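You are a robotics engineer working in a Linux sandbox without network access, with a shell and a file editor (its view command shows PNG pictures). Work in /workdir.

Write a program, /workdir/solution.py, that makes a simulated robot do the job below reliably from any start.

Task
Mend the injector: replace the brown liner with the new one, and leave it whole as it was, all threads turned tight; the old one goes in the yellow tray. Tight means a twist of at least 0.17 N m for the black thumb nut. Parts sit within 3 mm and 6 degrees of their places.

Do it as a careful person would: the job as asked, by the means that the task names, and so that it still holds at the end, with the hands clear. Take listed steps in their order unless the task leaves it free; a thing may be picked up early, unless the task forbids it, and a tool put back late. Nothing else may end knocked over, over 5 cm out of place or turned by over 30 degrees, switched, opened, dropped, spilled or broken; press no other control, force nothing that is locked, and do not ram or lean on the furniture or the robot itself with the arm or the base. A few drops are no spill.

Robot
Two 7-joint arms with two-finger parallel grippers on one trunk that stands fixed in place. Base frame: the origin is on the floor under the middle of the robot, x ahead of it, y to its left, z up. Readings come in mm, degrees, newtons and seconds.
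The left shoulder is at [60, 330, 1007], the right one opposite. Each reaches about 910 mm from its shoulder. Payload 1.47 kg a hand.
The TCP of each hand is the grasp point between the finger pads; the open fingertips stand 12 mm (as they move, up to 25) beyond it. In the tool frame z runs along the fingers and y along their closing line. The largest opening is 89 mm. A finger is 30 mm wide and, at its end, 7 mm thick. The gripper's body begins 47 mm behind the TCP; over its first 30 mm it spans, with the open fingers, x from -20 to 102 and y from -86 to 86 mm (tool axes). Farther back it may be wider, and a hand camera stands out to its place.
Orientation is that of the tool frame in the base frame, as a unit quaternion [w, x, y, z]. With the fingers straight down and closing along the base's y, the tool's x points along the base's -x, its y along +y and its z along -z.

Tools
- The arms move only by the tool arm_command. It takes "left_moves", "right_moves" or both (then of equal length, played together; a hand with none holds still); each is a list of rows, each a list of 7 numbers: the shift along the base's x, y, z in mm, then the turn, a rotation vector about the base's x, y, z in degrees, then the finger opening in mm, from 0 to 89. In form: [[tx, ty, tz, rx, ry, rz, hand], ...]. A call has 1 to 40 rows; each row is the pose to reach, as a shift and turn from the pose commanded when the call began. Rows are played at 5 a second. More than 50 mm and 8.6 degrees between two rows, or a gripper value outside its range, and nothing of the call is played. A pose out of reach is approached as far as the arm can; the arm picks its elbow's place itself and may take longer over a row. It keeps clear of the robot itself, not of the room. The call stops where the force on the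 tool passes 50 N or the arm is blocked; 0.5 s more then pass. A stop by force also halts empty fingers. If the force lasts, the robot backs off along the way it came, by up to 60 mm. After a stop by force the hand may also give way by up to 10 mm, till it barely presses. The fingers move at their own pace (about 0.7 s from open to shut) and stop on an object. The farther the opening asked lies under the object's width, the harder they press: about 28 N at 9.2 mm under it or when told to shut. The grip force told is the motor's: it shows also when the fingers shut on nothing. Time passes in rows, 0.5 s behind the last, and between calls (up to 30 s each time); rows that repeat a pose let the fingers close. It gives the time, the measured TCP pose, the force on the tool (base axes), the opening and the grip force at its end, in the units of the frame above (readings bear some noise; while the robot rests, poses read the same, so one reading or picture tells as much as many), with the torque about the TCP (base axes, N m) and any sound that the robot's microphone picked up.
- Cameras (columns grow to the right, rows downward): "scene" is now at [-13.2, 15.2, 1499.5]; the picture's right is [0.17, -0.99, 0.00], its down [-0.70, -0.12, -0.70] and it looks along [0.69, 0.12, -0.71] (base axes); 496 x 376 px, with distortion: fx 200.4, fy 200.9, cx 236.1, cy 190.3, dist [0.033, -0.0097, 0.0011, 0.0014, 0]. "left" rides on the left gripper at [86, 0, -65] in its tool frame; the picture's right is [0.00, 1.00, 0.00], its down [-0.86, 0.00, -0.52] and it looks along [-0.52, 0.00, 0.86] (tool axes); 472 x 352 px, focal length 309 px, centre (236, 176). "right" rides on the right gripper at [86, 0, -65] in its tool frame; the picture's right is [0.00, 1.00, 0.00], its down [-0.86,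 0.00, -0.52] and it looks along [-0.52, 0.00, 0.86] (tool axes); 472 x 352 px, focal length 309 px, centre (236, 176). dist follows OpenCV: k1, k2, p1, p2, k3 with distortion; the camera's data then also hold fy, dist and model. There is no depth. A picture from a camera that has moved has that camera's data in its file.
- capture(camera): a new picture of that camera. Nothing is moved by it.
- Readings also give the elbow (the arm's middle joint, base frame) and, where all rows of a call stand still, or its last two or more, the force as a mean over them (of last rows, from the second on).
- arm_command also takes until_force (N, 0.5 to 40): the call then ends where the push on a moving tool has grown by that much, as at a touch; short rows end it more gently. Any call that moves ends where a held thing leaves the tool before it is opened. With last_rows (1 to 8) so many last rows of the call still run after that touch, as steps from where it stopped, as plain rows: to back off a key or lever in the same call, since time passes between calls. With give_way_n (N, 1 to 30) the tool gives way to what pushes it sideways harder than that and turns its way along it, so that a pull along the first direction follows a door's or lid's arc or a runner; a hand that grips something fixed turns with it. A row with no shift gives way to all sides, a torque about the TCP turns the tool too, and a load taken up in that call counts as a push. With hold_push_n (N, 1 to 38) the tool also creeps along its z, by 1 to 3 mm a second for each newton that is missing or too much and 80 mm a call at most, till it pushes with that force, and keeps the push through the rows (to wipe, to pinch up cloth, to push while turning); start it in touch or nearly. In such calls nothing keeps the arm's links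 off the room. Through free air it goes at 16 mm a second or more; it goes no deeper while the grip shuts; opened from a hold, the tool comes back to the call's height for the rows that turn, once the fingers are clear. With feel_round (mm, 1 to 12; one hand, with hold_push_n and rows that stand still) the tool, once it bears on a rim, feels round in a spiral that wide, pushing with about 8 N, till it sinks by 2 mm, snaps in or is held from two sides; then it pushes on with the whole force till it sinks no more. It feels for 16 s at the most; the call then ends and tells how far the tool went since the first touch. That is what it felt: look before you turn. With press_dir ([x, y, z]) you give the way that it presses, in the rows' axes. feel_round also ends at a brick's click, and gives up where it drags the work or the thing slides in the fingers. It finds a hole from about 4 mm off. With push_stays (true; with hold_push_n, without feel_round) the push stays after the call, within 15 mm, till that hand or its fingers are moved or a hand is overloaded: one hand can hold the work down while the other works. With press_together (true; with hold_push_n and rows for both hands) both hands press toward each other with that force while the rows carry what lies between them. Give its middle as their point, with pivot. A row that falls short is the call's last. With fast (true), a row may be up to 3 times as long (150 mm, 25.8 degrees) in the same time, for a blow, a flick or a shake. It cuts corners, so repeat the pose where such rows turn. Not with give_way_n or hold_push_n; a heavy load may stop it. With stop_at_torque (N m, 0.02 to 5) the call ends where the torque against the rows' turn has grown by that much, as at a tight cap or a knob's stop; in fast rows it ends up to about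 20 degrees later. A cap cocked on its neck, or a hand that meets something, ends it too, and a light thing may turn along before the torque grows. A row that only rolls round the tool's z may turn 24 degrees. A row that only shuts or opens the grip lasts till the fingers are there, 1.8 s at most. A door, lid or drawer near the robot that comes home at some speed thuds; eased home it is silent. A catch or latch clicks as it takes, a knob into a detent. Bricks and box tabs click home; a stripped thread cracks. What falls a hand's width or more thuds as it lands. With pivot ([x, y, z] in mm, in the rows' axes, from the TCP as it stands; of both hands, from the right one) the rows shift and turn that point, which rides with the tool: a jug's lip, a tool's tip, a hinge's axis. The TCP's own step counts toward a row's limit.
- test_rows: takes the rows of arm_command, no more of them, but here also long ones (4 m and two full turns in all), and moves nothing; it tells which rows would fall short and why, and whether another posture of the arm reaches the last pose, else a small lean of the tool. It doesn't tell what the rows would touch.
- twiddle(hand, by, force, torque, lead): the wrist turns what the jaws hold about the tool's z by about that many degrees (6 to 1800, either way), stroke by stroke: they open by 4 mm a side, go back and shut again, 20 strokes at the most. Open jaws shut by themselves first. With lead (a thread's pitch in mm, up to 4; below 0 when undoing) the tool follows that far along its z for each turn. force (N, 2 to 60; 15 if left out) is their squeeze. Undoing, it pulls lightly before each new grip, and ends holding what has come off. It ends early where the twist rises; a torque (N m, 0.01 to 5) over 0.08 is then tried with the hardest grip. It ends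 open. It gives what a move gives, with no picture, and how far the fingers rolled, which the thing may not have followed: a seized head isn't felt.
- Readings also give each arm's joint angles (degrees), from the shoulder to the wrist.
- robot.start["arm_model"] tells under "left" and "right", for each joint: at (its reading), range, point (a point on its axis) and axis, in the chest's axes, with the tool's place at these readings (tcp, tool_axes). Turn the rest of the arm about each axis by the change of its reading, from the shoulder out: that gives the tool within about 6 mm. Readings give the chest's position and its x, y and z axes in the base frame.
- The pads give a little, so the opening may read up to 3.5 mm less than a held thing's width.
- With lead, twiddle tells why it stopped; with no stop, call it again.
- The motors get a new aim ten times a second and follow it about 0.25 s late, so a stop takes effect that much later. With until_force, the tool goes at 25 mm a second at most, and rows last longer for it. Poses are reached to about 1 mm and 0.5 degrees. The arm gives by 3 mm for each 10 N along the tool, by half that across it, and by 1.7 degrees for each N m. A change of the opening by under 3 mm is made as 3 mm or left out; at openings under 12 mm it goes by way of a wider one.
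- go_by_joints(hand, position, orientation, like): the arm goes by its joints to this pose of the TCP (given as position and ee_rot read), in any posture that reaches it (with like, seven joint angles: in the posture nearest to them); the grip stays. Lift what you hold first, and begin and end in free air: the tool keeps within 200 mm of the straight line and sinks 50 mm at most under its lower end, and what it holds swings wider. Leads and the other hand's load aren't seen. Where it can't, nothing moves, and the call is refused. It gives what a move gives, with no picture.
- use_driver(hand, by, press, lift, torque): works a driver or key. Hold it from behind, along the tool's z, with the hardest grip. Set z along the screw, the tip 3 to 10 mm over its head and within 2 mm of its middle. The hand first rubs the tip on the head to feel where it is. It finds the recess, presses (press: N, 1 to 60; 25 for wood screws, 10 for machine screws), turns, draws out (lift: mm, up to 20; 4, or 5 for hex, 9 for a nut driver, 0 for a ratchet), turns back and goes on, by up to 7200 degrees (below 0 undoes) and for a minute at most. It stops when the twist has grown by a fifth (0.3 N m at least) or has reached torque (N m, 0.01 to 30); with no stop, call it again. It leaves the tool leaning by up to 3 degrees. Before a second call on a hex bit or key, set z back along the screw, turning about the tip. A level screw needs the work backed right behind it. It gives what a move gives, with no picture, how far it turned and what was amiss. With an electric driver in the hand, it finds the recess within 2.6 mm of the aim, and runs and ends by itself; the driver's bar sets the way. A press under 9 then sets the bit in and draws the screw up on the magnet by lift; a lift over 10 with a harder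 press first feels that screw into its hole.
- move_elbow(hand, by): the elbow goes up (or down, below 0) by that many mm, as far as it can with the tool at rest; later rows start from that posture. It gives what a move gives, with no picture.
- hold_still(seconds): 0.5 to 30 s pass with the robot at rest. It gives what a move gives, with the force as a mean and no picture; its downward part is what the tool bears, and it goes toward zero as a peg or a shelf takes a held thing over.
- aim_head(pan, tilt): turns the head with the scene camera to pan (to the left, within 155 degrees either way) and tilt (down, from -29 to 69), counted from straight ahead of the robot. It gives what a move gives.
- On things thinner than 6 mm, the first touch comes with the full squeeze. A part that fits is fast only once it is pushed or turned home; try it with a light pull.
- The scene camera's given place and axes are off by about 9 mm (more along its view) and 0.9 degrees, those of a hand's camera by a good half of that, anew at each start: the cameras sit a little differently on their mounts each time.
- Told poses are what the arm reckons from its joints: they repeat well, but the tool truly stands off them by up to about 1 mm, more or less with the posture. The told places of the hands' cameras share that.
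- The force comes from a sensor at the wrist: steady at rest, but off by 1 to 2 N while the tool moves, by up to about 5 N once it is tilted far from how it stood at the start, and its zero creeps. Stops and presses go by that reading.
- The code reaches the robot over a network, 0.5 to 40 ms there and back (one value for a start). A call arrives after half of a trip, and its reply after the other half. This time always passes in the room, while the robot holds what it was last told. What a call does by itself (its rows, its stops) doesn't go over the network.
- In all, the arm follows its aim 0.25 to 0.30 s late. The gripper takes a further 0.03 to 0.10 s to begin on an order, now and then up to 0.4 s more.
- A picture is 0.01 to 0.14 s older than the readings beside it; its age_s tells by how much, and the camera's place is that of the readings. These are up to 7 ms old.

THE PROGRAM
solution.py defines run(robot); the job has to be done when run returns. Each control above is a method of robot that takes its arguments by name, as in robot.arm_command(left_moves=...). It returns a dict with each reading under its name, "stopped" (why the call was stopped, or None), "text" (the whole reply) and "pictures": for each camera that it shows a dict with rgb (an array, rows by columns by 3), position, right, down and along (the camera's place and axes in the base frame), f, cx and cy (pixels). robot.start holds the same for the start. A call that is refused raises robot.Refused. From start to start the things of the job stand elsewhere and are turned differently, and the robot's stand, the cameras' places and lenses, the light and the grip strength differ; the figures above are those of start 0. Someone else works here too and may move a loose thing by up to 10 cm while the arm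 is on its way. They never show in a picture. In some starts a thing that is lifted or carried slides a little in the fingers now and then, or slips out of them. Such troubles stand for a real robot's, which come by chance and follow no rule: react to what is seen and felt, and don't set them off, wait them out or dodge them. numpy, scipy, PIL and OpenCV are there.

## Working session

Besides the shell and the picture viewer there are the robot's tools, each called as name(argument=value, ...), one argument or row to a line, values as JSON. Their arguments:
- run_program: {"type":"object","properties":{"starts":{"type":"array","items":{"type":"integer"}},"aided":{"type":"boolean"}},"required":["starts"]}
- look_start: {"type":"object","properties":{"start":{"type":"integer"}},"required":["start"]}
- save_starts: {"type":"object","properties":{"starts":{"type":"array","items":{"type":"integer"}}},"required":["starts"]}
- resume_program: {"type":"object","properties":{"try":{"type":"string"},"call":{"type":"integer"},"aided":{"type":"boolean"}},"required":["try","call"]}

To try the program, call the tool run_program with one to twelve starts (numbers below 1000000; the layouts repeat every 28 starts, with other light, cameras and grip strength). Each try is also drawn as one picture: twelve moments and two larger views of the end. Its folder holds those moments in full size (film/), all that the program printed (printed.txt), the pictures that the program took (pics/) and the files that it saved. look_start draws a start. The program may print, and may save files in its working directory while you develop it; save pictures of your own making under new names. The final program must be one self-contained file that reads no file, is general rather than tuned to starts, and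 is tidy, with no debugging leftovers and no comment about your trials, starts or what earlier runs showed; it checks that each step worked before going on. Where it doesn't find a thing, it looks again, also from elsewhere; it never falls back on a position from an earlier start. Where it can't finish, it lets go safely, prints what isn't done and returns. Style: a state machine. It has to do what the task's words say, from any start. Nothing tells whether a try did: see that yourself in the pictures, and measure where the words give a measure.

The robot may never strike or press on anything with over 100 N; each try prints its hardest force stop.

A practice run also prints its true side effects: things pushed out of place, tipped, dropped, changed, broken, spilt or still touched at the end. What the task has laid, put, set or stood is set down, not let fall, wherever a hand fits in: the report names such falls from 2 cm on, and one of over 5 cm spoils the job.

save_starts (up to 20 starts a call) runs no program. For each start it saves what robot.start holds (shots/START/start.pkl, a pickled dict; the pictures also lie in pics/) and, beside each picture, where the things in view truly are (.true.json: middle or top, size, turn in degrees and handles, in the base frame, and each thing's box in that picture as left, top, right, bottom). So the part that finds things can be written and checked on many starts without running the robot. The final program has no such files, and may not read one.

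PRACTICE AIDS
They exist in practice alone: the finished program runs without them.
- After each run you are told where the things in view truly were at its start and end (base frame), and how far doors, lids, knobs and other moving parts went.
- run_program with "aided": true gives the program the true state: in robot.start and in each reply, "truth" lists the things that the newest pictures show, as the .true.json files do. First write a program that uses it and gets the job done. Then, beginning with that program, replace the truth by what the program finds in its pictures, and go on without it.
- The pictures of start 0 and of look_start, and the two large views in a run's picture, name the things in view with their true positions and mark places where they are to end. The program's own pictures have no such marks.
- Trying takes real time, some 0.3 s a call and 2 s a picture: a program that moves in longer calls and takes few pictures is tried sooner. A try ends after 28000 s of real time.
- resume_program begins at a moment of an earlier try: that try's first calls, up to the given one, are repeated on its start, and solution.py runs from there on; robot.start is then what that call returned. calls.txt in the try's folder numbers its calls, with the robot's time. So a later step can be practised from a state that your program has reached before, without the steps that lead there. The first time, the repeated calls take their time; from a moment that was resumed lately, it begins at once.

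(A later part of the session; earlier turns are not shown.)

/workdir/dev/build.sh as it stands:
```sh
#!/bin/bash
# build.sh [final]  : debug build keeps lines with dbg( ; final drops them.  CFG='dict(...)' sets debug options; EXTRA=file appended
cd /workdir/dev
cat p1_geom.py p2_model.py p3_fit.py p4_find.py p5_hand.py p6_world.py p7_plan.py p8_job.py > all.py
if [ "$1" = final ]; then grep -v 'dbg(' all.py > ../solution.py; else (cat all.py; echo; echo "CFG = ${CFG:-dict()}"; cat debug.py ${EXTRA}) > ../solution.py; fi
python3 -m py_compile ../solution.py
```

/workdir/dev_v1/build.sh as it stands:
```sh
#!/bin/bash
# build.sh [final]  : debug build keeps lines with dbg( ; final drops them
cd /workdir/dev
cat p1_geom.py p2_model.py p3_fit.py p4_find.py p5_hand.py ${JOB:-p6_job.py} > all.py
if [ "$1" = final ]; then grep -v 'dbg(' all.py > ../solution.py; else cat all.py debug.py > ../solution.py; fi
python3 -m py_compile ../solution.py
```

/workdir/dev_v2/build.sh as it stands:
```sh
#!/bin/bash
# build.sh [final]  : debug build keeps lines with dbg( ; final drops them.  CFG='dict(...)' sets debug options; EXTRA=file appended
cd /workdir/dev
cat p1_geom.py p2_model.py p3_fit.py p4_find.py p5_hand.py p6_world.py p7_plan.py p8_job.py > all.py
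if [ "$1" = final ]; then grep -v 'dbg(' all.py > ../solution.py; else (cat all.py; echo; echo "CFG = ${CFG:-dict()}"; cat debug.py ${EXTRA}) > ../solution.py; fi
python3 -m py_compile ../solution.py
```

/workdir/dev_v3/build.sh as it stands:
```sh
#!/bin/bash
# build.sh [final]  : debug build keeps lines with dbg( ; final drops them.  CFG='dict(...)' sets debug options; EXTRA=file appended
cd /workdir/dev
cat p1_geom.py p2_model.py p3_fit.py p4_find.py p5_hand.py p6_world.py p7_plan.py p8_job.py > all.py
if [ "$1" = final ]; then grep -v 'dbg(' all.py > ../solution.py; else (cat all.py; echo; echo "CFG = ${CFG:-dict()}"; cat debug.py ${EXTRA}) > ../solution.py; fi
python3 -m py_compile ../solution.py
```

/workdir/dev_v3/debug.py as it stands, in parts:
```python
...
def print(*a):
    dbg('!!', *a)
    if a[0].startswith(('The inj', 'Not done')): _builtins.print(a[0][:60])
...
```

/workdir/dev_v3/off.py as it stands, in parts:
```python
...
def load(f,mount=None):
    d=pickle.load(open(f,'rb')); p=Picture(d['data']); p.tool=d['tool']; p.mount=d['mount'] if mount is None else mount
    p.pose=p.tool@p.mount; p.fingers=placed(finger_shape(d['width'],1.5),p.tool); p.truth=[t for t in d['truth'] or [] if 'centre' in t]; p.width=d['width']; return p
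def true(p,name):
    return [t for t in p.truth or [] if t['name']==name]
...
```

run_program(
  starts=[126,127,128,129,130,131,132,133,134,135,136,137],
  aided=false,
)

```text
start 126: the program ran to its end; ended at 810 s after 399 calls; force stops 0; side effects: none; picture: runs/037_start126/film.png
truly, at the start (base frame, mm): injector body middle [661.0, -52.0, 799.0], turned -78.0 degrees; new liner middle [704.0, 227.0, 793.0], turned -102.0 degrees; injector head middle [661.0, -52.0, 844.0], turned -78.0 degrees; black thumb nut middle [652.0, -8.0, 846.0], turned -78.0 degrees; black thumb nut middle [671.0, -96.0, 846.0], turned -78.0 degrees; split scrap top [750.0, -224.0, 754.0], turned -105.0 degrees; liner holder middle [704.0, 227.0, 767.0], turned -102.0 degrees
truly, at the end (base frame, mm): injector body middle [660.0, -51.0, 799.0], turned -79.0 degrees; injector head middle [661.0, -50.0, 844.0], turned -79.0 degrees; black thumb nut middle [651.0, -7.0, 846.0], turned -76.0 degrees; black thumb nut middle [669.0, -95.0, 846.0], turned 179.0 degrees; brown liner middle [761.0, -233.0, 757.0], turned 51.0 degrees; split scrap top [750.0, -225.0, 754.0], turned -105.0 degrees; liner holder middle [704.0, 227.0, 767.0], turned -102.0 degrees
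The injector is mended.

start 127: the program ran to its end; ended at 764 s after 390 calls; force stops 0; side effects: none; picture: runs/037_start127/film.png
truly, at the start (base frame, mm): injector body middle [586.0, 48.0, 799.0], turned -106.0 degrees; new liner middle [559.0, 276.0, 793.0], turned -72.0 degrees; injector head middle [586.0, 48.0, 844.0], turned -106.0 degrees; black thumb nut middle [598.0, 91.0, 846.0], turned -106.0 degrees; black thumb nut middle [574.0, 4.0, 846.0], turned -106.0 degrees; split scrap top [521.0, -155.0, 754.0], turned -126.0 degrees; liner holder middle [559.0, 276.0, 767.0], turned -72.0 degrees; yellow tray middle [521.0, -155.0, 762.0], turned -126.0 degrees
truly, at the end (base frame, mm): injector body middle [586.0, 48.0, 799.0], turned -106.0 degrees; injector head middle [587.0, 48.0, 844.0], turned -106.0 degrees; black thumb nut middle [598.0, 91.0, 846.0], turned -105.0 degrees; black thumb nut middle [574.0, 5.0, 846.0], turned 132.0 degrees; brown liner middle [533.0, -163.0, 757.0], turned -121.0 degrees; split scrap top [522.0, -156.0, 754.0], turned -126.0 degrees; liner holder middle [559.0, 276.0, 767.0], turned -72.0 degrees
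The injector is mended.

start 128: the program ran to its end; ended at 969 s after 481 calls; force stops 0; side effects: none; picture: runs/037_start128/film.png
truly, at the start (base frame, mm): injector body middle [599.0, 65.0, 799.0], turned -127.0 degrees; new liner middle [684.0, 251.0, 793.0], turned -107.0 degrees; injector head middle [599.0, 65.0, 844.0], turned -127.0 degrees; black thumb nut middle [626.0, 101.0, 846.0], turned -127.0 degrees; black thumb nut middle [572.0, 29.0, 846.0], turned -127.0 degrees; split scrap top [625.0, -183.0, 754.0], turned -82.0 degrees; yellow tray middle [625.0, -183.0, 762.0], turned -82.0 degrees; liner holder middle [684.0, 251.0, 767.0], turned -107.0 degrees
truly, at the end (base frame, mm): injector body middle [598.0, 65.0, 799.0], turned -127.0 degrees; injector head middle [598.0, 65.0, 844.0], turned -127.0 degrees; black thumb nut middle [625.0, 101.0, 846.0], turned -72.0 degrees; black thumb nut middle [571.0, 29.0, 846.0], turned 55.0 degrees; brown liner middle [638.0, -187.0, 757.0], turned -87.0 degrees; split scrap top [626.0, -183.0, 754.0], turned -82.0 degrees; liner holder middle [684.0, 251.0, 767.0], turned -107.0 degrees
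park: the head didn't come to rest on the bench
park: the head didn't come to rest on the bench
search: it slipped out of the fingers
take: the fingers shut to 11.6 mm instead of 22.0
The injector is mended.

start 129: the program ran to its end; ended at 821 s after 413 calls; force stops 0; side effects: none; picture: runs/037_start129/film.png
truly, at the start (base frame, mm): injector body middle [532.0, 117.0, 799.0], turned -67.0 degrees; new liner middle [621.0, 354.0, 793.0], turned -83.0 degrees; injector head middle [532.0, 117.0, 844.0], turned -67.0 degrees; black thumb nut middle [514.0, 158.0, 846.0], turned -67.0 degrees; black thumb nut middle [550.0, 75.0, 846.0], turned -67.0 degrees; split scrap top [641.0, -84.0, 754.0], turned -68.0 degrees; yellow tray middle [641.0, -84.0, 762.0], turned -68.0 degrees
truly, at the end (base frame, mm): injector body middle [531.0, 117.0, 799.0], turned -67.0 degrees; injector head middle [531.0, 117.0, 844.0], turned -67.0 degrees; black thumb nut middle [514.0, 158.0, 846.0], turned -101.0 degrees; black thumb nut middle [549.0, 75.0, 846.0], turned 34.0 degrees; brown liner middle [653.0, -81.0, 757.0], turned -65.0 degrees; split scrap top [641.0, -85.0, 754.0], turned -68.0 degrees; liner holder middle [621.0, 354.0, 767.0], turned -83.0 degrees
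take: the fingers shut to 15.0 mm instead of 24.4
The injector is mended.

start 130: the program ran to its end; ended at 776 s after 388 calls; force stops 0; side effects: none; picture: runs/037_start130/film.png
truly, at the start (base frame, mm): injector body middle [696.0, 199.0, 799.0], turned -91.0 degrees; new liner middle [758.0, 424.0, 793.0], turned -79.0 degrees; injector head middle [696.0, 199.0, 844.0], turned -91.0 degrees; black thumb nut middle [696.0, 244.0, 846.0], turned -91.0 degrees; black thumb nut middle [695.0, 154.0, 846.0], turned -91.0 degrees; split scrap top [783.0, -25.0, 754.0], turned -92.0 degrees; liner holder middle [758.0, 424.0, 767.0], turned -79.0 degrees
truly, at the end (base frame, mm): injector body middle [694.0, 199.0, 799.0], turned -91.0 degrees; injector head middle [693.0, 198.0, 844.0], turned -91.0 degrees; black thumb nut middle [695.0, 244.0, 846.0], turned 14.0 degrees; black thumb nut middle [693.0, 154.0, 846.0], turned 41.0 degrees; split scrap top [783.0, -26.0, 754.0], turned -92.0 degrees
The injector is mended.

start 131: the program ran to its end; ended at 884 s after 457 calls; force stops 0; side effects: none; picture: runs/037_start131/film.png
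truly, at the start (base frame, mm): injector body middle [575.0, 40.0, 799.0], turned -97.0 degrees; new liner middle [633.0, 271.0, 793.0], turned -96.0 degrees; injector head middle [575.0, 40.0, 844.0], turned -97.0 degrees; black thumb nut middle [581.0, 85.0, 846.0], turned -97.0 degrees; black thumb nut middle [570.0, -5.0, 846.0], turned -97.0 degrees; split scrap top [609.0, -172.0, 754.0], turned -118.0 degrees; liner holder middle [633.0, 271.0, 767.0], turned -96.0 degrees; yellow tray middle [609.0, -172.0, 762.0], turned -118.0 degrees
truly, at the end (base frame, mm): injector body middle [575.0, 41.0, 799.0], turned -97.0 degrees; injector head middle [575.0, 41.0, 844.0], turned -98.0 degrees; black thumb nut middle [581.0, 86.0, 846.0], turned -12.0 degrees; black thumb nut middle [569.0, -4.0, 846.0], turned 176.0 degrees; split scrap top [609.0, -172.0, 754.0], turned -118.0 degrees; liner holder middle [633.0, 271.0, 767.0], turned -96.0 degrees
park: it slipped out of the fingers
take: the fingers shut to 12.0 mm instead of 22.0
fit: it slipped out of the fingers
The injector is mended.

start 132: the program ran to its end; ended at 808 s after 409 calls; force stops 0; side effects: none; picture: runs/037_start132/film.png
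truly, at the start (base frame, mm): injector body middle [695.0, 62.0, 799.0], turned -59.0 degrees; new liner middle [691.0, 269.0, 793.0], turned -89.0 degrees; injector head middle [695.0, 62.0, 844.0], turned -59.0 degrees; black thumb nut middle [672.0, 101.0, 846.0], turned -59.0 degrees; black thumb nut middle [718.0, 23.0, 846.0], turned -59.0 degrees; split scrap top [631.0, -173.0, 754.0], turned -99.0 degrees; yellow tray middle [631.0, -173.0, 762.0], turned -99.0 degrees; liner holder middle [691.0, 269.0, 767.0], turned -89.0 degrees
truly, at the end (base frame, mm): injector body middle [694.0, 62.0, 799.0], turned -59.0 degrees; injector head middle [693.0, 61.0, 844.0], turned -59.0 degrees; black thumb nut middle [670.0, 100.0, 846.0], turned 83.0 degrees; black thumb nut middle [717.0, 23.0, 846.0], turned 154.0 degrees; brown liner middle [645.0, -170.0, 757.0], turned 76.0 degrees; split scrap top [631.0, -173.0, 754.0], turned -99.0 degrees; liner holder middle [691.0, 269.0, 767.0], turned -89.0 degrees
The injector is mended.

start 133: the program ran to its end; ended at 758 s after 380 calls; force stops 0; side effects: none; picture: runs/037_start133/film.png
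truly, at the start (base frame, mm): injector body middle [544.0, 206.0, 799.0], turned -117.0 degrees; new liner middle [631.0, 357.0, 793.0], turned -87.0 degrees; injector head middle [544.0, 206.0, 844.0], turned -117.0 degrees; black thumb nut middle [564.0, 246.0, 846.0], turned -117.0 degrees; black thumb nut middle [523.0, 166.0, 846.0], turned -117.0 degrees; split scrap top [608.0, -73.0, 754.0], turned -85.0 degrees; yellow tray middle [608.0, -73.0, 762.0], turned -85.0 degrees; liner holder middle [631.0, 357.0, 767.0], turned -87.0 degrees; headspace cap middle [855.0, -110.0, 821.0], turned -90.0 degrees; vial cap middle [854.0, 7.0, 782.0], turned -90.0 degrees; vial cap middle [854.0, -50.0, 782.0], turned -90.0 degrees; vial cap middle [854.0, 50.0, 782.0], turned -90.0 degrees; sample vial middle [854.0, -50.0, 768.0], turned -90.0 degrees; headspace vial middle [855.0, -110.0, 787.0], turned -90.0 degrees; headspace cap middle [863.0, -162.0, 821.0], turned -90.0 degrees; headspace cap middle [855.0, -214.0, 821.0], turned -90.0 degrees
truly, at the end (base frame, mm): injector body middle [545.0, 207.0, 799.0], turned -117.0 degrees; injector head middle [546.0, 207.0, 844.0], turned -117.0 degrees; black thumb nut middle [566.0, 247.0, 846.0], turned -89.0 degrees; black thumb nut middle [524.0, 167.0, 846.0], turned 139.0 degrees; brown liner middle [623.0, -73.0, 757.0], turned -80.0 degrees; split scrap top [609.0, -74.0, 754.0], turned -85.0 degrees; liner holder middle [631.0, 357.0, 767.0], turned -87.0 degrees
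The injector is mended.

start 134: the program ran to its end; ended at 736 s after 361 calls; force stops 0; side effects: none; picture: runs/037_start134/film.png
truly, at the start (base frame, mm): injector body middle [592.0, 59.0, 799.0], turned -60.0 degrees; new liner middle [613.0, 314.0, 793.0], turned -114.0 degrees; injector head middle [592.0, 59.0, 844.0], turned -60.0 degrees; black thumb nut middle [569.0, 97.0, 846.0], turned -60.0 degrees; black thumb nut middle [614.0, 20.0, 846.0], turned -60.0 degrees; split scrap top [586.0, -159.0, 754.0], turned -98.0 degrees; yellow tray middle [586.0, -159.0, 762.0], turned -98.0 degrees; liner holder middle [613.0, 314.0, 767.0], turned -114.0 degrees
truly, at the end (base frame, mm): injector body middle [592.0, 59.0, 799.0], turned -60.0 degrees; injector head middle [592.0, 59.0, 844.0], turned -60.0 degrees; black thumb nut middle [569.0, 98.0, 846.0], turned 38.0 degrees; black thumb nut middle [614.0, 20.0, 846.0], turned -179.0 degrees; brown liner middle [599.0, -161.0, 757.0], turned 77.0 degrees; split scrap top [586.0, -159.0, 754.0], turned -98.0 degrees; liner holder middle [613.0, 314.0, 767.0], turned -114.0 degrees
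The injector is mended.

start 135: the program ran to its end; ended at 831 s after 412 calls; force stops 0; side effects: none; picture: runs/037_start135/film.png
truly, at the start (base frame, mm): injector body middle [673.0, 123.0, 799.0], turned -123.0 degrees; new liner middle [714.0, 364.0, 793.0], turned -122.0 degrees; injector head middle [673.0, 123.0, 844.0], turned -123.0 degrees; black thumb nut middle [698.0, 161.0, 846.0], turned -123.0 degrees; black thumb nut middle [648.0, 85.0, 846.0], turned -123.0 degrees; split scrap top [740.0, -98.0, 754.0], turned -99.0 degrees; yellow tray middle [740.0, -98.0, 762.0], turned -99.0 degrees; liner holder middle [714.0, 364.0, 767.0], turned -122.0 degrees
truly, at the end (base frame, mm): injector body middle [673.0, 123.0, 799.0], turned -123.0 degrees; injector head middle [673.0, 123.0, 844.0], turned -123.0 degrees; black thumb nut middle [697.0, 161.0, 846.0], turned -122.0 degrees; black thumb nut middle [648.0, 86.0, 846.0], turned -90.0 degrees; split scrap top [740.0, -99.0, 754.0], turned -99.0 degrees; liner holder middle [714.0, 364.0, 767.0], turned -122.0 degrees
take: the fingers shut to 14.3 mm instead of 24.4
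The injector is mended.

start 136: the program ran to its end; ended at 842 s after 424 calls; force stops 0; side effects: none; picture: runs/037_start136/film.png
truly, at the start (base frame, mm): injector body middle [688.0, 10.0, 799.0], turned -86.0 degrees; new liner middle [698.0, 275.0, 793.0], turned -113.0 degrees; injector head middle [688.0, 10.0, 844.0], turned -86.0 degrees; black thumb nut middle [685.0, 55.0, 846.0], turned -86.0 degrees; black thumb nut middle [691.0, -35.0, 846.0], turned -86.0 degrees; split scrap top [672.0, -156.0, 754.0], turned -84.0 degrees; yellow tray middle [672.0, -156.0, 762.0], turned -84.0 degrees
truly, at the end (base frame, mm): injector body middle [687.0, 12.0, 799.0], turned -87.0 degrees; injector head middle [688.0, 12.0, 844.0], turned -87.0 degrees; black thumb nut middle [685.0, 57.0, 846.0], turned 46.0 degrees; black thumb nut middle [689.0, -33.0, 846.0], turned 123.0 degrees; brown liner middle [684.0, -150.0, 757.0], turned 96.0 degrees; split scrap top [672.0, -156.0, 754.0], turned -84.0 degrees; liner holder middle [698.0, 275.0, 767.0], turned -113.0 degrees
take: it slipped out of the fingers
The injector is mended.

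start 137: the program ran to its end; ended at 792 s after 395 calls; force stops 0; side effects: none; picture: runs/037_start137/film.png
truly, at the start (base frame, mm): injector body middle [684.0, 111.0, 799.0], turned -104.0 degrees; new liner middle [660.0, 350.0, 793.0], turned -99.0 degrees; injector head middle [684.0, 111.0, 844.0], turned -104.0 degrees; black thumb nut middle [695.0, 155.0, 846.0], turned -104.0 degrees; black thumb nut middle [673.0, 68.0, 846.0], turned -104.0 degrees; split scrap top [624.0, -88.0, 754.0], turned -99.0 degrees; liner holder middle [660.0, 350.0, 767.0], turned -99.0 degrees; yellow tray middle [624.0, -88.0, 762.0], turned -99.0 degrees
truly, at the end (base frame, mm): injector body middle [684.0, 111.0, 799.0], turned -104.0 degrees; injector head middle [684.0, 111.0, 844.0], turned -104.0 degrees; black thumb nut middle [695.0, 154.0, 846.0], turned 103.0 degrees; black thumb nut middle [673.0, 67.0, 846.0], turned 72.0 degrees; split scrap top [623.0, -88.0, 754.0], turned -99.0 degrees; liner holder middle [660.0, 350.0, 767.0], turned -99.0 degrees
The injector is mended.
```

```bash
cd /workdir/dev; cat t_ends.py; ls ../runs/037_start128 ../runs/037_start128/pics | head -30; python3 t_ends.py 037 126 127 128 129 130 131
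```

```text
# t_ends.py RUN starts... : tray, new liner, ring, last look of each try (counted from the end; start:k shifts by k pictures)
import sys,glob,cv2,numpy as np
rows=[]
for a in sys.argv[2:]:
    s,*k=a.split(':'); k=int(k[0]) if k else 0
    fs=sorted(glob.glob(f'/workdir/runs/{sys.argv[1]}_start{s}/pics/*_left.png'))
    ims=[]
    for i in (-31-k,-27-k,-23-k,-1):
        im=cv2.imread(fs[i])[0:330,86:386]
        im=cv2.resize(im,None,fx=.66,fy=.66,interpolation=cv2.INTER_AREA); cv2.putText(im,f'{s} {fs[i][-12:-9]}',(2,14),0,.5,(0,0,255),1); ims.append(im)
    rows.append(np.hstack(ims)); print(s,len(fs),end='; ')
if len(rows)%2: rows.append(rows[0]*0)
cv2.imwrite('/tmp/a.png',np.vstack([np.hstack(rows[i:i+2]) for i in range(0,len(rows),2)]))
../runs/037_start128:
calls.txt
film
film.png
pics
printed.txt
solution.py

../runs/037_start128/pics:
000_left.json
000_left.png
000_right.json
000_right.png
000_scene.json
000_scene.png
005_left.json
005_left.png
007_left.json
007_left.png
009_left.json
009_left.png
012_left.json
012_left.png
014_left.json
014_left.png
016_left.json
016_left.png
019_left.json
019_left.png
021_left.json
126 56; 127 50; 128 80; 129 60; 130 54; 131 78; 
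```

```bash
cd /workdir/dev; for s in 126 127 128 129 130 131 132 133 134 135 136 137; do echo -n "$s: "; ls ../runs/037_start$s/pics/*_left.png | wc -l; done | tr '\n' ' '; python3 t_ends.py 037 126 127 128 129 130 131 132 133 134 135 136 137
```

```text
126: 56 127: 50 128: 80 129: 60 130: 54 131: 78 132: 56 133: 54 134: 50 135: 60 136: 65 137: 50 126 56; 127 50; 128 80; 129 60; 130 54; 131 78; 132 56; 133 54; 134 50; 135 60; 136 65; 137 50; 
```

View /tmp/a.png

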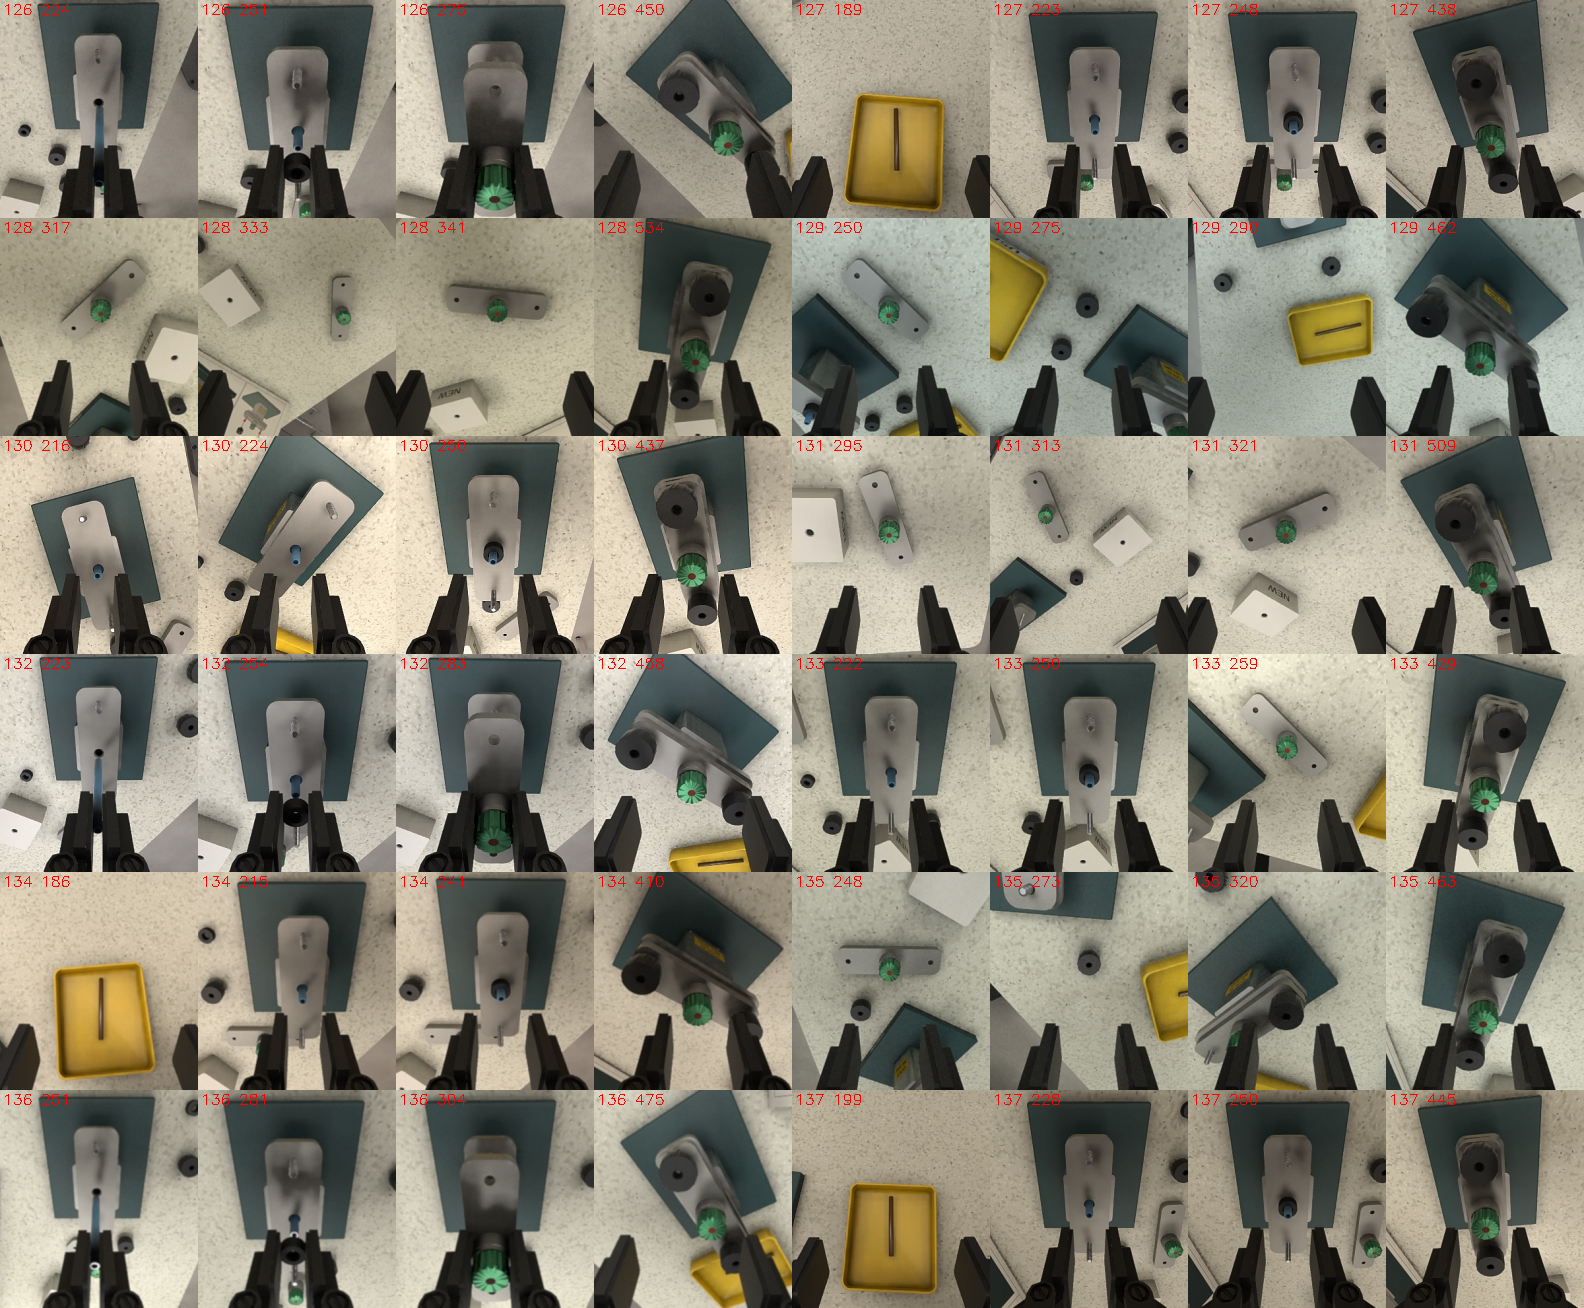

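```bash
cd /workdir/dev; sed -n '100,135p' ../runs/037_start128/calls.txt | cut -c1-200; cat ../runs/037_start128/pics/317_left.json | head -c 600
```

```text
100 228.9 s arm_command
101 232.5 s arm_command
102 232.5 s capture
103 234.6 s arm_command
104 237.8 s arm_command
105 239.1 s arm_command
106 242.3 s arm_command
107 243.6 s arm_command
108 245.4 s arm_command
109 250.4 s arm_command
110 251.6 s arm_command
111 252.7 s arm_command
112 254.1 s arm_command
113 255.1 s arm_command
114 256.4 s arm_command
115 256.4 s capture
116 258.2 s arm_command
117 258.2 s capture
118 260.0 s arm_command
119 260.0 s capture
120 261.8 s arm_command
121 261.8 s capture
122 269.8 s arm_command
123 274.6 s arm_command
124 276.0 s arm_command
125 277.0 s arm_command
126 278.4 s arm_command
127 281.4 s arm_command
128 282.8 s arm_command
129 284.2 s arm_command
130 286.1 s arm_command
131 286.1 s capture
132 287.9 s arm_command
133 287.9 s capture
134 289.7 s arm_command
135 289.7 s capture
{"position": [602.4, 397.6, 966.0], "right": [0.9993, -0.0376, 0.002], "down": [-0.0331, -0.8545, 0.5184], "along": [-0.0178, -0.5181, -0.8551], "f": 308.8, "cx": 236.0, "cy": 176.0, "age_s": 0.037}
```

```bash
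cd /workdir/dev; cat > t_ends2.py <<'E'
# t_ends2.py RUN starts... : last view of the tray, last view of the blue liner on the injector (with the ring), last view of the injector
import sys,glob,json,cv2,numpy as np
def proj(j,p):
    d=np.array(p,float)-j['position']; z=d@j['along']
    return j['cx']+j['f']*(d@j['right'])/z, j['cy']+j['f']*(d@j['down'])/z, z
def crop(f,j,p,half,tag):
    u,v,z=proj(j,p); r=half*j['f']/z
    im=cv2.warpAffine(cv2.imread(f),np.array([[90/r,0,90-u*90/r],[0,90/r,90-v*90/r]]),(180,180),flags=cv2.INTER_CUBIC)
    cv2.putText(im,f'{tag} {f[-12:-9]}',(2,14),0,.5,(0,0,255),1); return im
rows=[]
for s in sys.argv[2:]:
    fs=sorted(glob.glob(f'/workdir/runs/{sys.argv[1]}_start{s}/pics/*_left.png')); js=[json.load(open(f[:-3]+'json')) for f in fs]
    ts=[t for g in glob.glob(f'/workdir/shots/{int(s)%28}/**/*.true.json',recursive=True) for t in (lambda d:d if isinstance(d,list) else d['things'])(json.load(open(g)))]
    inj=next(t['centre'] for t in ts if t['name']=='injector body'); tray=next(t.get('centre') or t.get('top') for t in ts if t['name'] in('yellow tray','split scrap'))
    inj=[inj[0],inj[1],838]; tray=[tray[0],tray[1],757]
    def ok(j,p,m): u,v,z=proj(j,p); return z>30 and m<u<472-m and m<v<352-m
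    def share(f,j,p,half,test): im=crop(f,j,p,half,'')[20:].astype(float); return test(im[...,2],im[...,1],im[...,0]).mean()
    yellow=[(share(f,j,tray,45,lambda r,g,b:(r>1.5*b)&(g>1.3*b)),k) for k,(f,j) in enumerate(zip(fs,js)) if k>14 and ok(j,tray,70)]
    k=[k for a,k in yellow if a>0.85*max(yellow)[0]][-1]
    blue=[k for k,(f,j) in enumerate(zip(fs,js)) if k>14 and ok(j,inj,30) and share(f,j,inj,12,lambda r,g,b:(b>1.35*r)&(b>1.1*g)&(b>60))>0.012]
    ims=[crop(fs[k],js[k],tray,85,s)]+[crop(fs[b],js[b],inj,32,s) for b in blue[-1:]]+[crop(fs[-1],js[-1],inj,70,s)]
    rows.append(np.hstack(ims+[ims[0]*0]*(3-len(ims))))
while len(rows)%3: rows.append(rows[0]*0)
cv2.imwrite('/tmp/a.png',np.vstack([np.hstack(rows[i:i+3]) for i in range(0,len(rows),3)]))
E
python3 t_ends2.py 037 126 127 128 129 130 131 132 133 134 135 136 137
```

```text
(no output)
```

View /tmp/a.png

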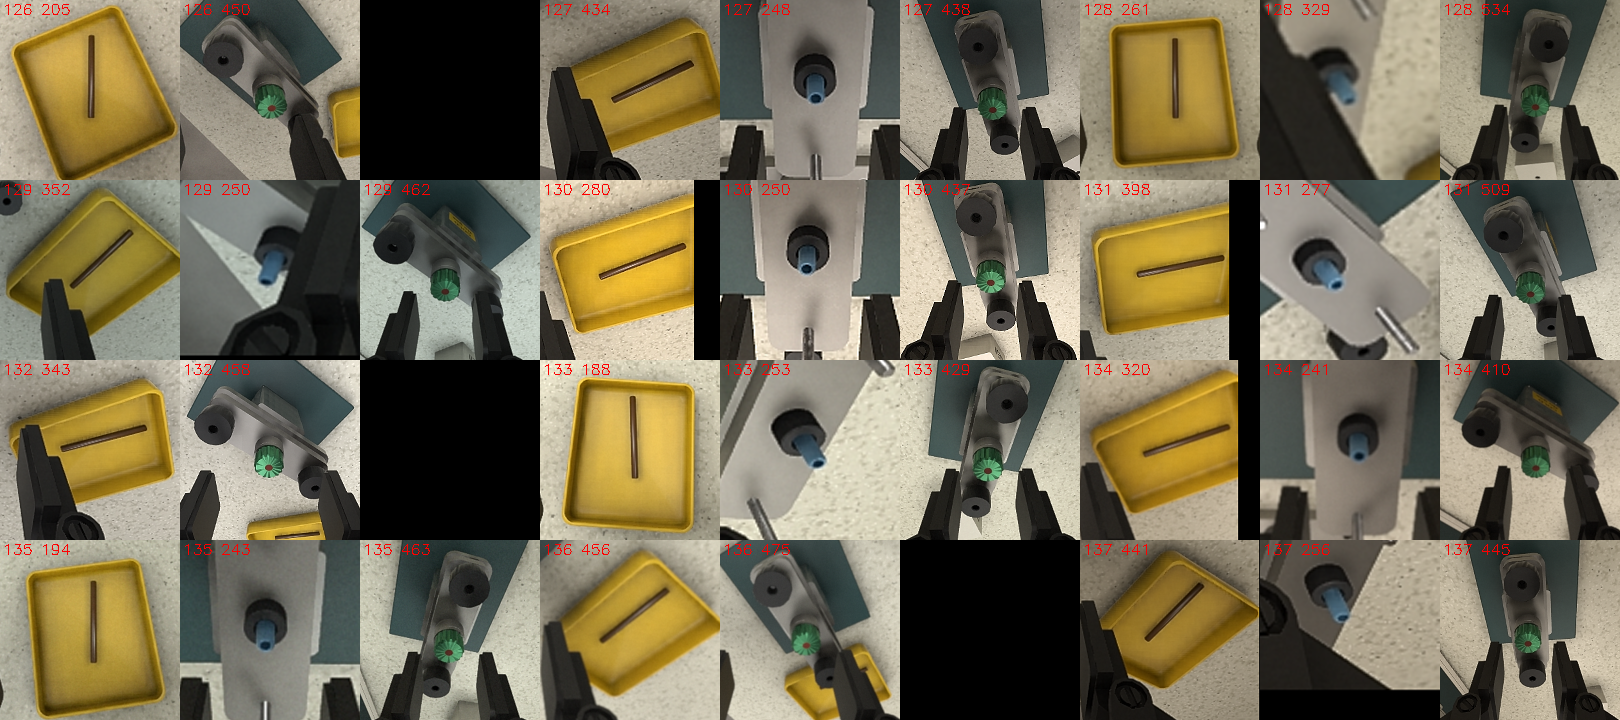

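```bash
cd /workdir/dev; cat > /tmp/m.py <<'E'
import sys,glob,cv2,numpy as np
# m.py RUN cols scale start:from:count ...
run,cols,sc=sys.argv[1],int(sys.argv[2]),float(sys.argv[3]); ims=[]
for a in sys.argv[4:]:
    s,f0,n=map(int,a.split(':'))
    fs=[f for f in sorted(glob.glob(f'/workdir/runs/{run}_start{s}/pics/*_left.png')) if int(f[-12:-9])>=f0][:n]
    for f in fs:
        im=cv2.resize(cv2.imread(f),None,fx=sc,fy=sc,interpolation=cv2.INTER_AREA); cv2.putText(im,f'{s} {f[-12:-9]}',(2,14),0,.5,(0,0,255),1); ims.append(im)
while len(ims)%cols: ims.append(ims[0]*0)
cv2.imwrite('/tmp/a.png',np.vstack([np.hstack(ims[i:i+cols]) for i in range(0,len(ims),cols)]))
E
python3 /tmp/m.py 037 5 0.66 126:252:1 132:255:1 136:282:1 128:100:22
```

```text
(no output)
```

View /tmp/a.png

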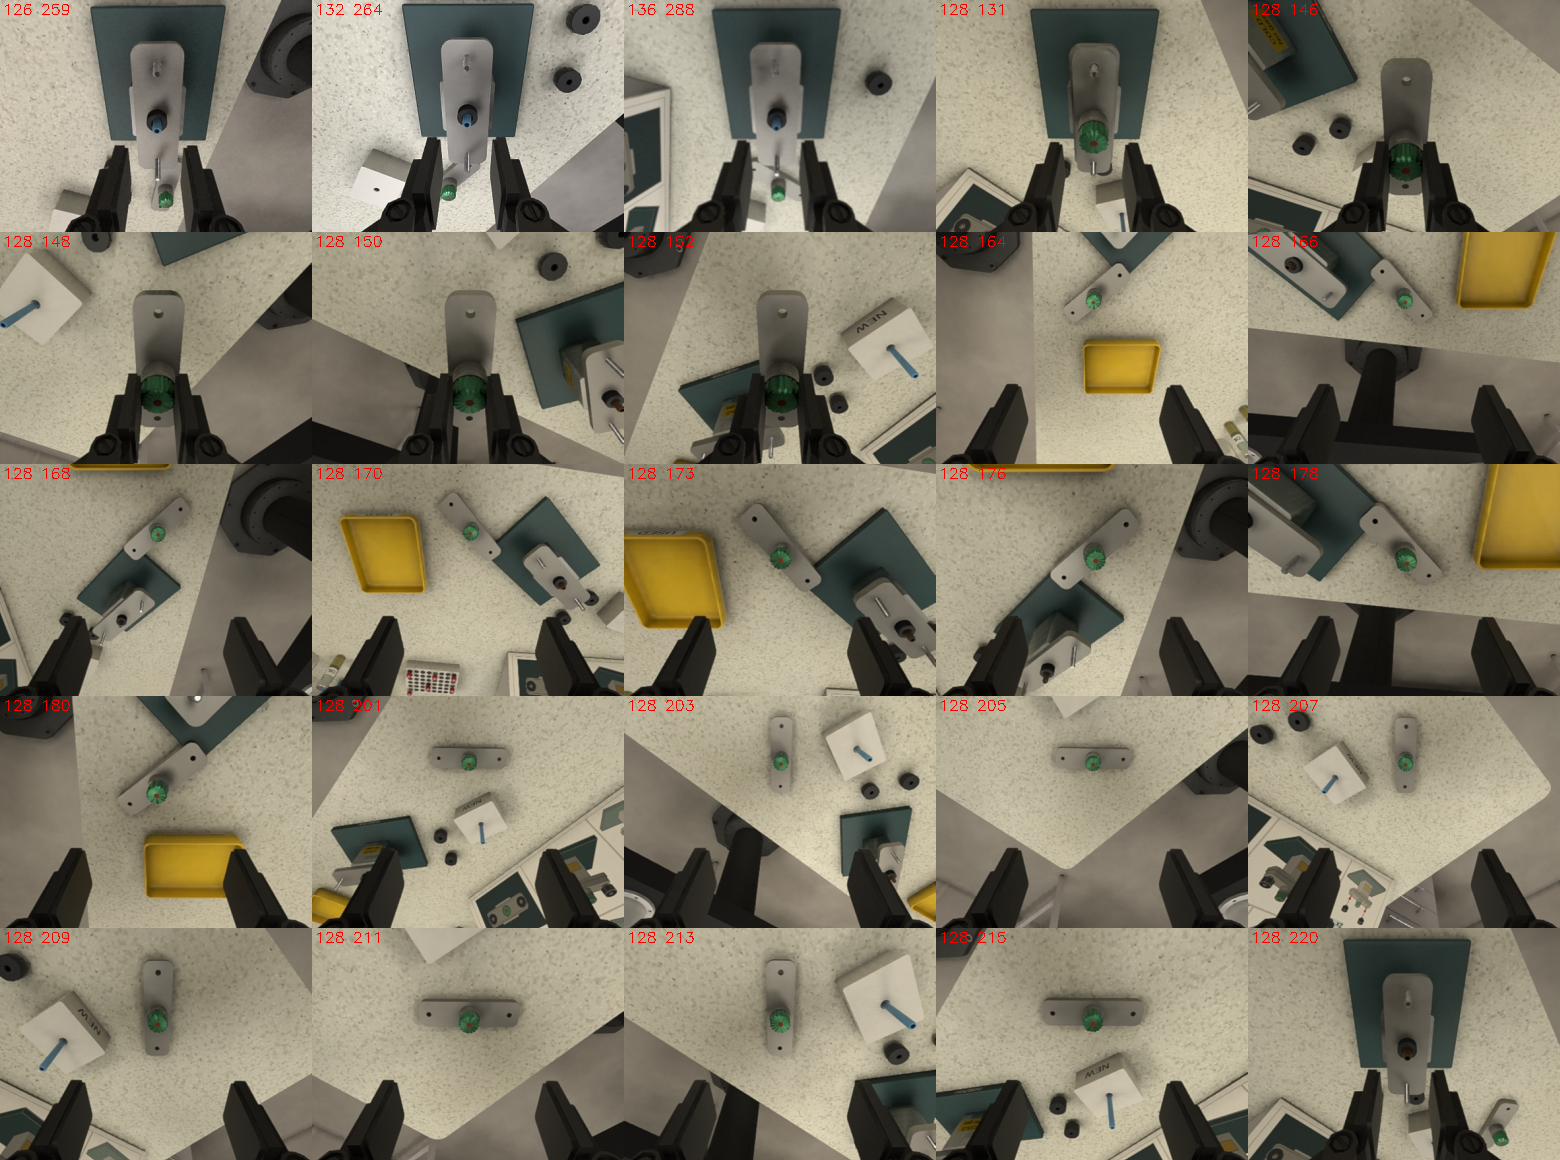

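```bash
cd /workdir/dev; CFG="dict(until='w.ring.place!=\"injector\"')" ./build.sh; cat ../runs/037_start128/printed.txt; sed -n '126,165p' ../runs/037_start128/calls.txt | tr '\n' ';'
```

```text
park: the head didn't come to rest on the bench
park: the head didn't come to rest on the bench
search: it slipped out of the fingers
take: the fingers shut to 11.6 mm instead of 22.0
The injector is mended.
126 278.4 s arm_command;127 281.4 s arm_command;128 282.8 s arm_command;129 284.2 s arm_command;130 286.1 s arm_command;131 286.1 s capture;132 287.9 s arm_command;133 287.9 s capture;134 289.7 s arm_command;135 289.7 s capture;136 291.5 s arm_command;137 291.5 s capture;138 297.2 s arm_command;139 298.1 s arm_command;140 298.2 s capture;141 299.9 s arm_command;142 300.0 s capture;143 301.7 s arm_command;144 301.8 s capture;145 303.5 s arm_command;146 303.6 s capture;147 323.9 s arm_command;148 326.7 s arm_command;149 331.2 s arm_command;150 334.4 s arm_command;151 336.0 s arm_command;152 337.5 s arm_command;153 338.2 s test_rows;154 339.8 s arm_command;155 342.8 s arm_command;156 348.7 s arm_command;157 352.4 s arm_command;158 353.7 s arm_command;159 354.6 s arm_command;160 355.8 s arm_command;161 357.4 s arm_command;162 358.7 s arm_command;163 361.9 s arm_command;164 361.9 s capture;165 363.7 s arm_command;
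```

run_program(
  starts=[128],
  aided=true,
)

```text
start 128: the program ran to its end; ended at 269 s after 118 calls; force stops 0; side effects: split seal is still touched; picture: runs/038_start128/film.png
truly, at the start (base frame, mm): injector body middle [599.0, 65.0, 799.0], turned -127.0 degrees; new liner middle [684.0, 251.0, 793.0], turned -107.0 degrees; injector head middle [599.0, 65.0, 844.0], turned -127.0 degrees; black thumb nut middle [626.0, 101.0, 846.0], turned -127.0 degrees; black thumb nut middle [572.0, 29.0, 846.0], turned -127.0 degrees; split scrap top [625.0, -183.0, 754.0], turned -82.0 degrees; yellow tray middle [625.0, -183.0, 762.0], turned -82.0 degrees; liner holder middle [684.0, 251.0, 767.0], turned -107.0 degrees
truly, at the end (base frame, mm): injector body middle [599.0, 65.0, 799.0], turned -127.0 degrees; new liner middle [684.0, 251.0, 793.0], turned -107.0 degrees; graphite seal ring middle [600.0, 65.0, 854.0], turned -126.0 degrees; injector head middle [561.0, 191.0, 768.0], turned -128.0 degrees; black thumb nut middle [660.0, 170.0, 760.0], turned 151.0 degrees; black thumb nut middle [710.0, 130.0, 760.0], turned -177.0 degrees; brown liner middle [599.0, 64.0, 805.0], turned -127.0 degrees; split scrap top [625.0, -183.0, 754.0], turned -82.0 degrees; liner holder middle [684.0, 251.0, 767.0], turned -107.0 degrees; yellow tray middle [625.0, -183.0, 762.0], turned -82.0 degrees; injector leaflet middle [919.0, 276.0, 883.0], turned -88.0 degrees; preparation rack middle [940.0, -100.0, 761.0], turned -90.0 degrees; headspace vial middle [905.0, -210.0, 787.0], turned -90.0 degrees
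enough
```

```bash
cd /workdir/dev; sed -n '/^101 /,/^113 /p' ../runs/038_start128/trace.txt | cut -c1-230; grep "short\|held\|choice" ../runs/038_start128/log.txt | tail -8 | cut -c1-150; cat > ../solution.py <<'E'
def run(robot):
    s = robot.start
    print({k: s.get(k) for k in ('clock', 'left_position', 'left_ee_rot', 'left_ft_force', 'left_ft_torque', 'left_width', 'stopped')})
    r = robot.capture(camera='left')
    print([t for t in r.get('truth', []) if 'head' in t['name']])
E
```

```text
101 233.1 arm 6x[  0.2   0.1 -24.6   0.    0.    0.   36. ] until_force=4.0 -> [598.0, 64.3, 876.6] w36.4 g0 F[0.5, 0.3, 0.8] T[-0.03, 0.06, 0.01] J[10, 31, 20, 91, -12, 60, -93] 
102 236.3 arm 13x[  0.4  -0.4 -13.9   0.    0.    0.   36. ] until_force=3.0 -> [598.3, 64.3, 862.9] w36.4 g0 F[0.2, 0.3, 0.2] T[-0.02, 0.02, 0.01] J[11, 32, 19, 92, -12, 58, -93] 
103 237.6 arm 3x[ 0.  0.  0.  0.  0.  0. 12.] -> [598.2, 64.3, 862.9] w22.8 g27 F[-0.2, 0.3, 0.4] T[-0.01, -0.01, 0.0] J[11, 32, 19, 92, -12, 58, -93] 
104 240.8 arm 13x[ 0.  0. 29.  0.  0.  0. 12.] until_force=6.0 -> [598.8, 63.9, 892.1] w22.8 g28 F[0.4, 0.4, -0.9] T[-0.04, 0.05, 0.01] J[10, 31, 20, 90, -11, 62, -94] 
105 242.2 arm 2x[ 0.   0.   9.9 -0.1 -0.1  0.  12. ] -> [598.9, 64.0, 901.8] w22.8 g28 F[0.0, 0.4, -0.7] T[-0.06, 0.0, 0.01] J[10, 30, 20, 89, -11, 63, -94] 
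106 243.7 arm 5x[-38.8 126.1   0.2   0.1  -0.2  -1.5  12. ] -> [559.9, 190.2, 901.9] w22.8 g28 F[0.0, 0.2, -1.0] T[-0.01, -0.01, 0.01] J[-2, 14, 19, 112, -6, 55, -109] 
107 248.5 arm 21x[  0.2  -0.1 -99.8   0.    0.    0.   12. ] until_force=4.0 -> [560.5, 189.6, 802.4] w22.8 g28 F[0.2, 0.1, -0.6] T[-0.02, 0.01, 0.0] J[-1, 24, 17, 116, -11, 41, -105] 
108 252.3 arm 22x[ -0.4   0.5 -24.3   0.    0.    0.   12. ] until_force=3.0 -> [560.4, 190.2, 787.0] w22.8 g28 F[0.3, 0.2, 0.7] T[-0.05, 0.07, 0.01] J[0, 25, 17, 117, -11, 39, -105] stopped in row 16 (left hand): the force on the
109 253.6 arm 9x[-0.3 -0.1 -8.9  0.   0.   0.  12. ] until_force=3.0 -> [560.3, 190.2, 787.0] w22.8 g27 F[0.0, 0.5, 1.0] T[-0.09, 0.08, 0.0] J[0, 25, 17, 117, -12, 39, -105] stopped in row 4 (left hand): the force on the tool chan
110 254.7 arm 2x[ 0.  0.  0.  0.  0.  0. 36.] -> [560.3, 190.2, 787.0] w35.6 g0 F[0.0, 0.3, 0.5] T[-0.03, -0.01, 0.01] J[0, 25, 17, 117, -12, 39, -105] 
111 256.3 arm 5x[  0.   0. 115.   0.   0.   0.  36.] -> [560.0, 190.4, 902.1] w35.6 g0 F[0.1, -0.1, 0.2] T[0.02, 0.01, 0.01] J[-3, 14, 20, 112, -6, 55, -109] 
112 257.5 arm 2x[ 0.   0.   0.   0.   0.   0.  29.7] -> [559.9, 190.5, 902.0] w29.6 g0 F[0.1, -0.1, -0.1] T[0.02, 0.01, 0.01] J[-3, 14, 20, 112, -6, 55, -109] 
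113 259.0 arm 5x[  38.5 -126.6    0.    -0.1    0.1    1.8   29.7] -> [598.6, 63.3, 901.8] w29.6 g0 F[0.4, -0.1, 0.5] T[0.02, 0.04, 0.01] J[10, 30, 21, 89, -12, 63, -93] 
[89 208s v12] choice [709.9 129.9 778.1] 230.39 0.0
[94 221s v12] short 9.69
[100 231s v13] choice [598.4  63.9 862.7] 53.4 0.0 0.0 True
[103 238s v13] held [ 0.2 -0.4 14.4] 22.8 0.0 True
[104 241s v13] choice [560.1 190.1 787.1] 51.84 0.0
[109 254s v13] short 8.92
[114 259s v14] choice [598.5  64.  852.7] 53.34 0.0 0.0 True
[117 266s v14] held [ 0.   0.2 23.4] 15.2 0.0 True
```

resume_program(
  try="037_start128",
  call=112,
  aided=true,
)

```text
start 128: the program ran to its end; ended at 254 s after 1 calls; force stops 0; side effects: split head is still touched; picture: runs/039_start128/film.png
truly, at the start (base frame, mm): injector body middle [599.0, 65.0, 799.0], turned -127.0 degrees; new liner middle [684.0, 251.0, 793.0], turned -107.0 degrees; injector head middle [599.0, 65.0, 844.0], turned -127.0 degrees; black thumb nut middle [626.0, 101.0, 846.0], turned -127.0 degrees; black thumb nut middle [572.0, 29.0, 846.0], turned -127.0 degrees; split scrap top [625.0, -183.0, 754.0], turned -82.0 degrees; yellow tray middle [625.0, -183.0, 762.0], turned -82.0 degrees; liner holder middle [684.0, 251.0, 767.0], turned -107.0 degrees
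truly, at the end (base frame, mm): injector body middle [599.0, 65.0, 799.0], turned -127.0 degrees; new liner middle [684.0, 251.0, 793.0], turned -107.0 degrees; injector head middle [570.0, 211.0, 868.0], turned -126.0 degrees; black thumb nut middle [661.0, 171.0, 760.0], turned 151.0 degrees; black thumb nut middle [712.0, 141.0, 760.0], turned 117.0 degrees; split scrap top [625.0, -183.0, 754.0], turned -82.0 degrees; liner holder middle [684.0, 251.0, 767.0], turned -107.0 degrees; injector leaflet middle [919.0, 276.0, 883.0], turned -88.0 degrees; yellow tray middle [625.0, -183.0, 762.0], turned -82.0 degrees
{'clock': 254.1, 'left_position': [569.9, 210.3, 901.6], 'left_ee_rot': [0.002, -0.456, 0.89, 0.0], 'left_ft_force': [0.4, 0.4, -0.6], 'left_ft_torque': [-0.05, 0.05, 0.01], 'left_width': 20.8, 'stopped': None}
[{'name': 'injector head', 'centre': [570.0, 211.0, 868.0], 'size': [112.0, 30.0, 36.0], 'yaw': -126.0, 'tilt': 0, 'foot_top_z': [850.0, 887.0]}]
```

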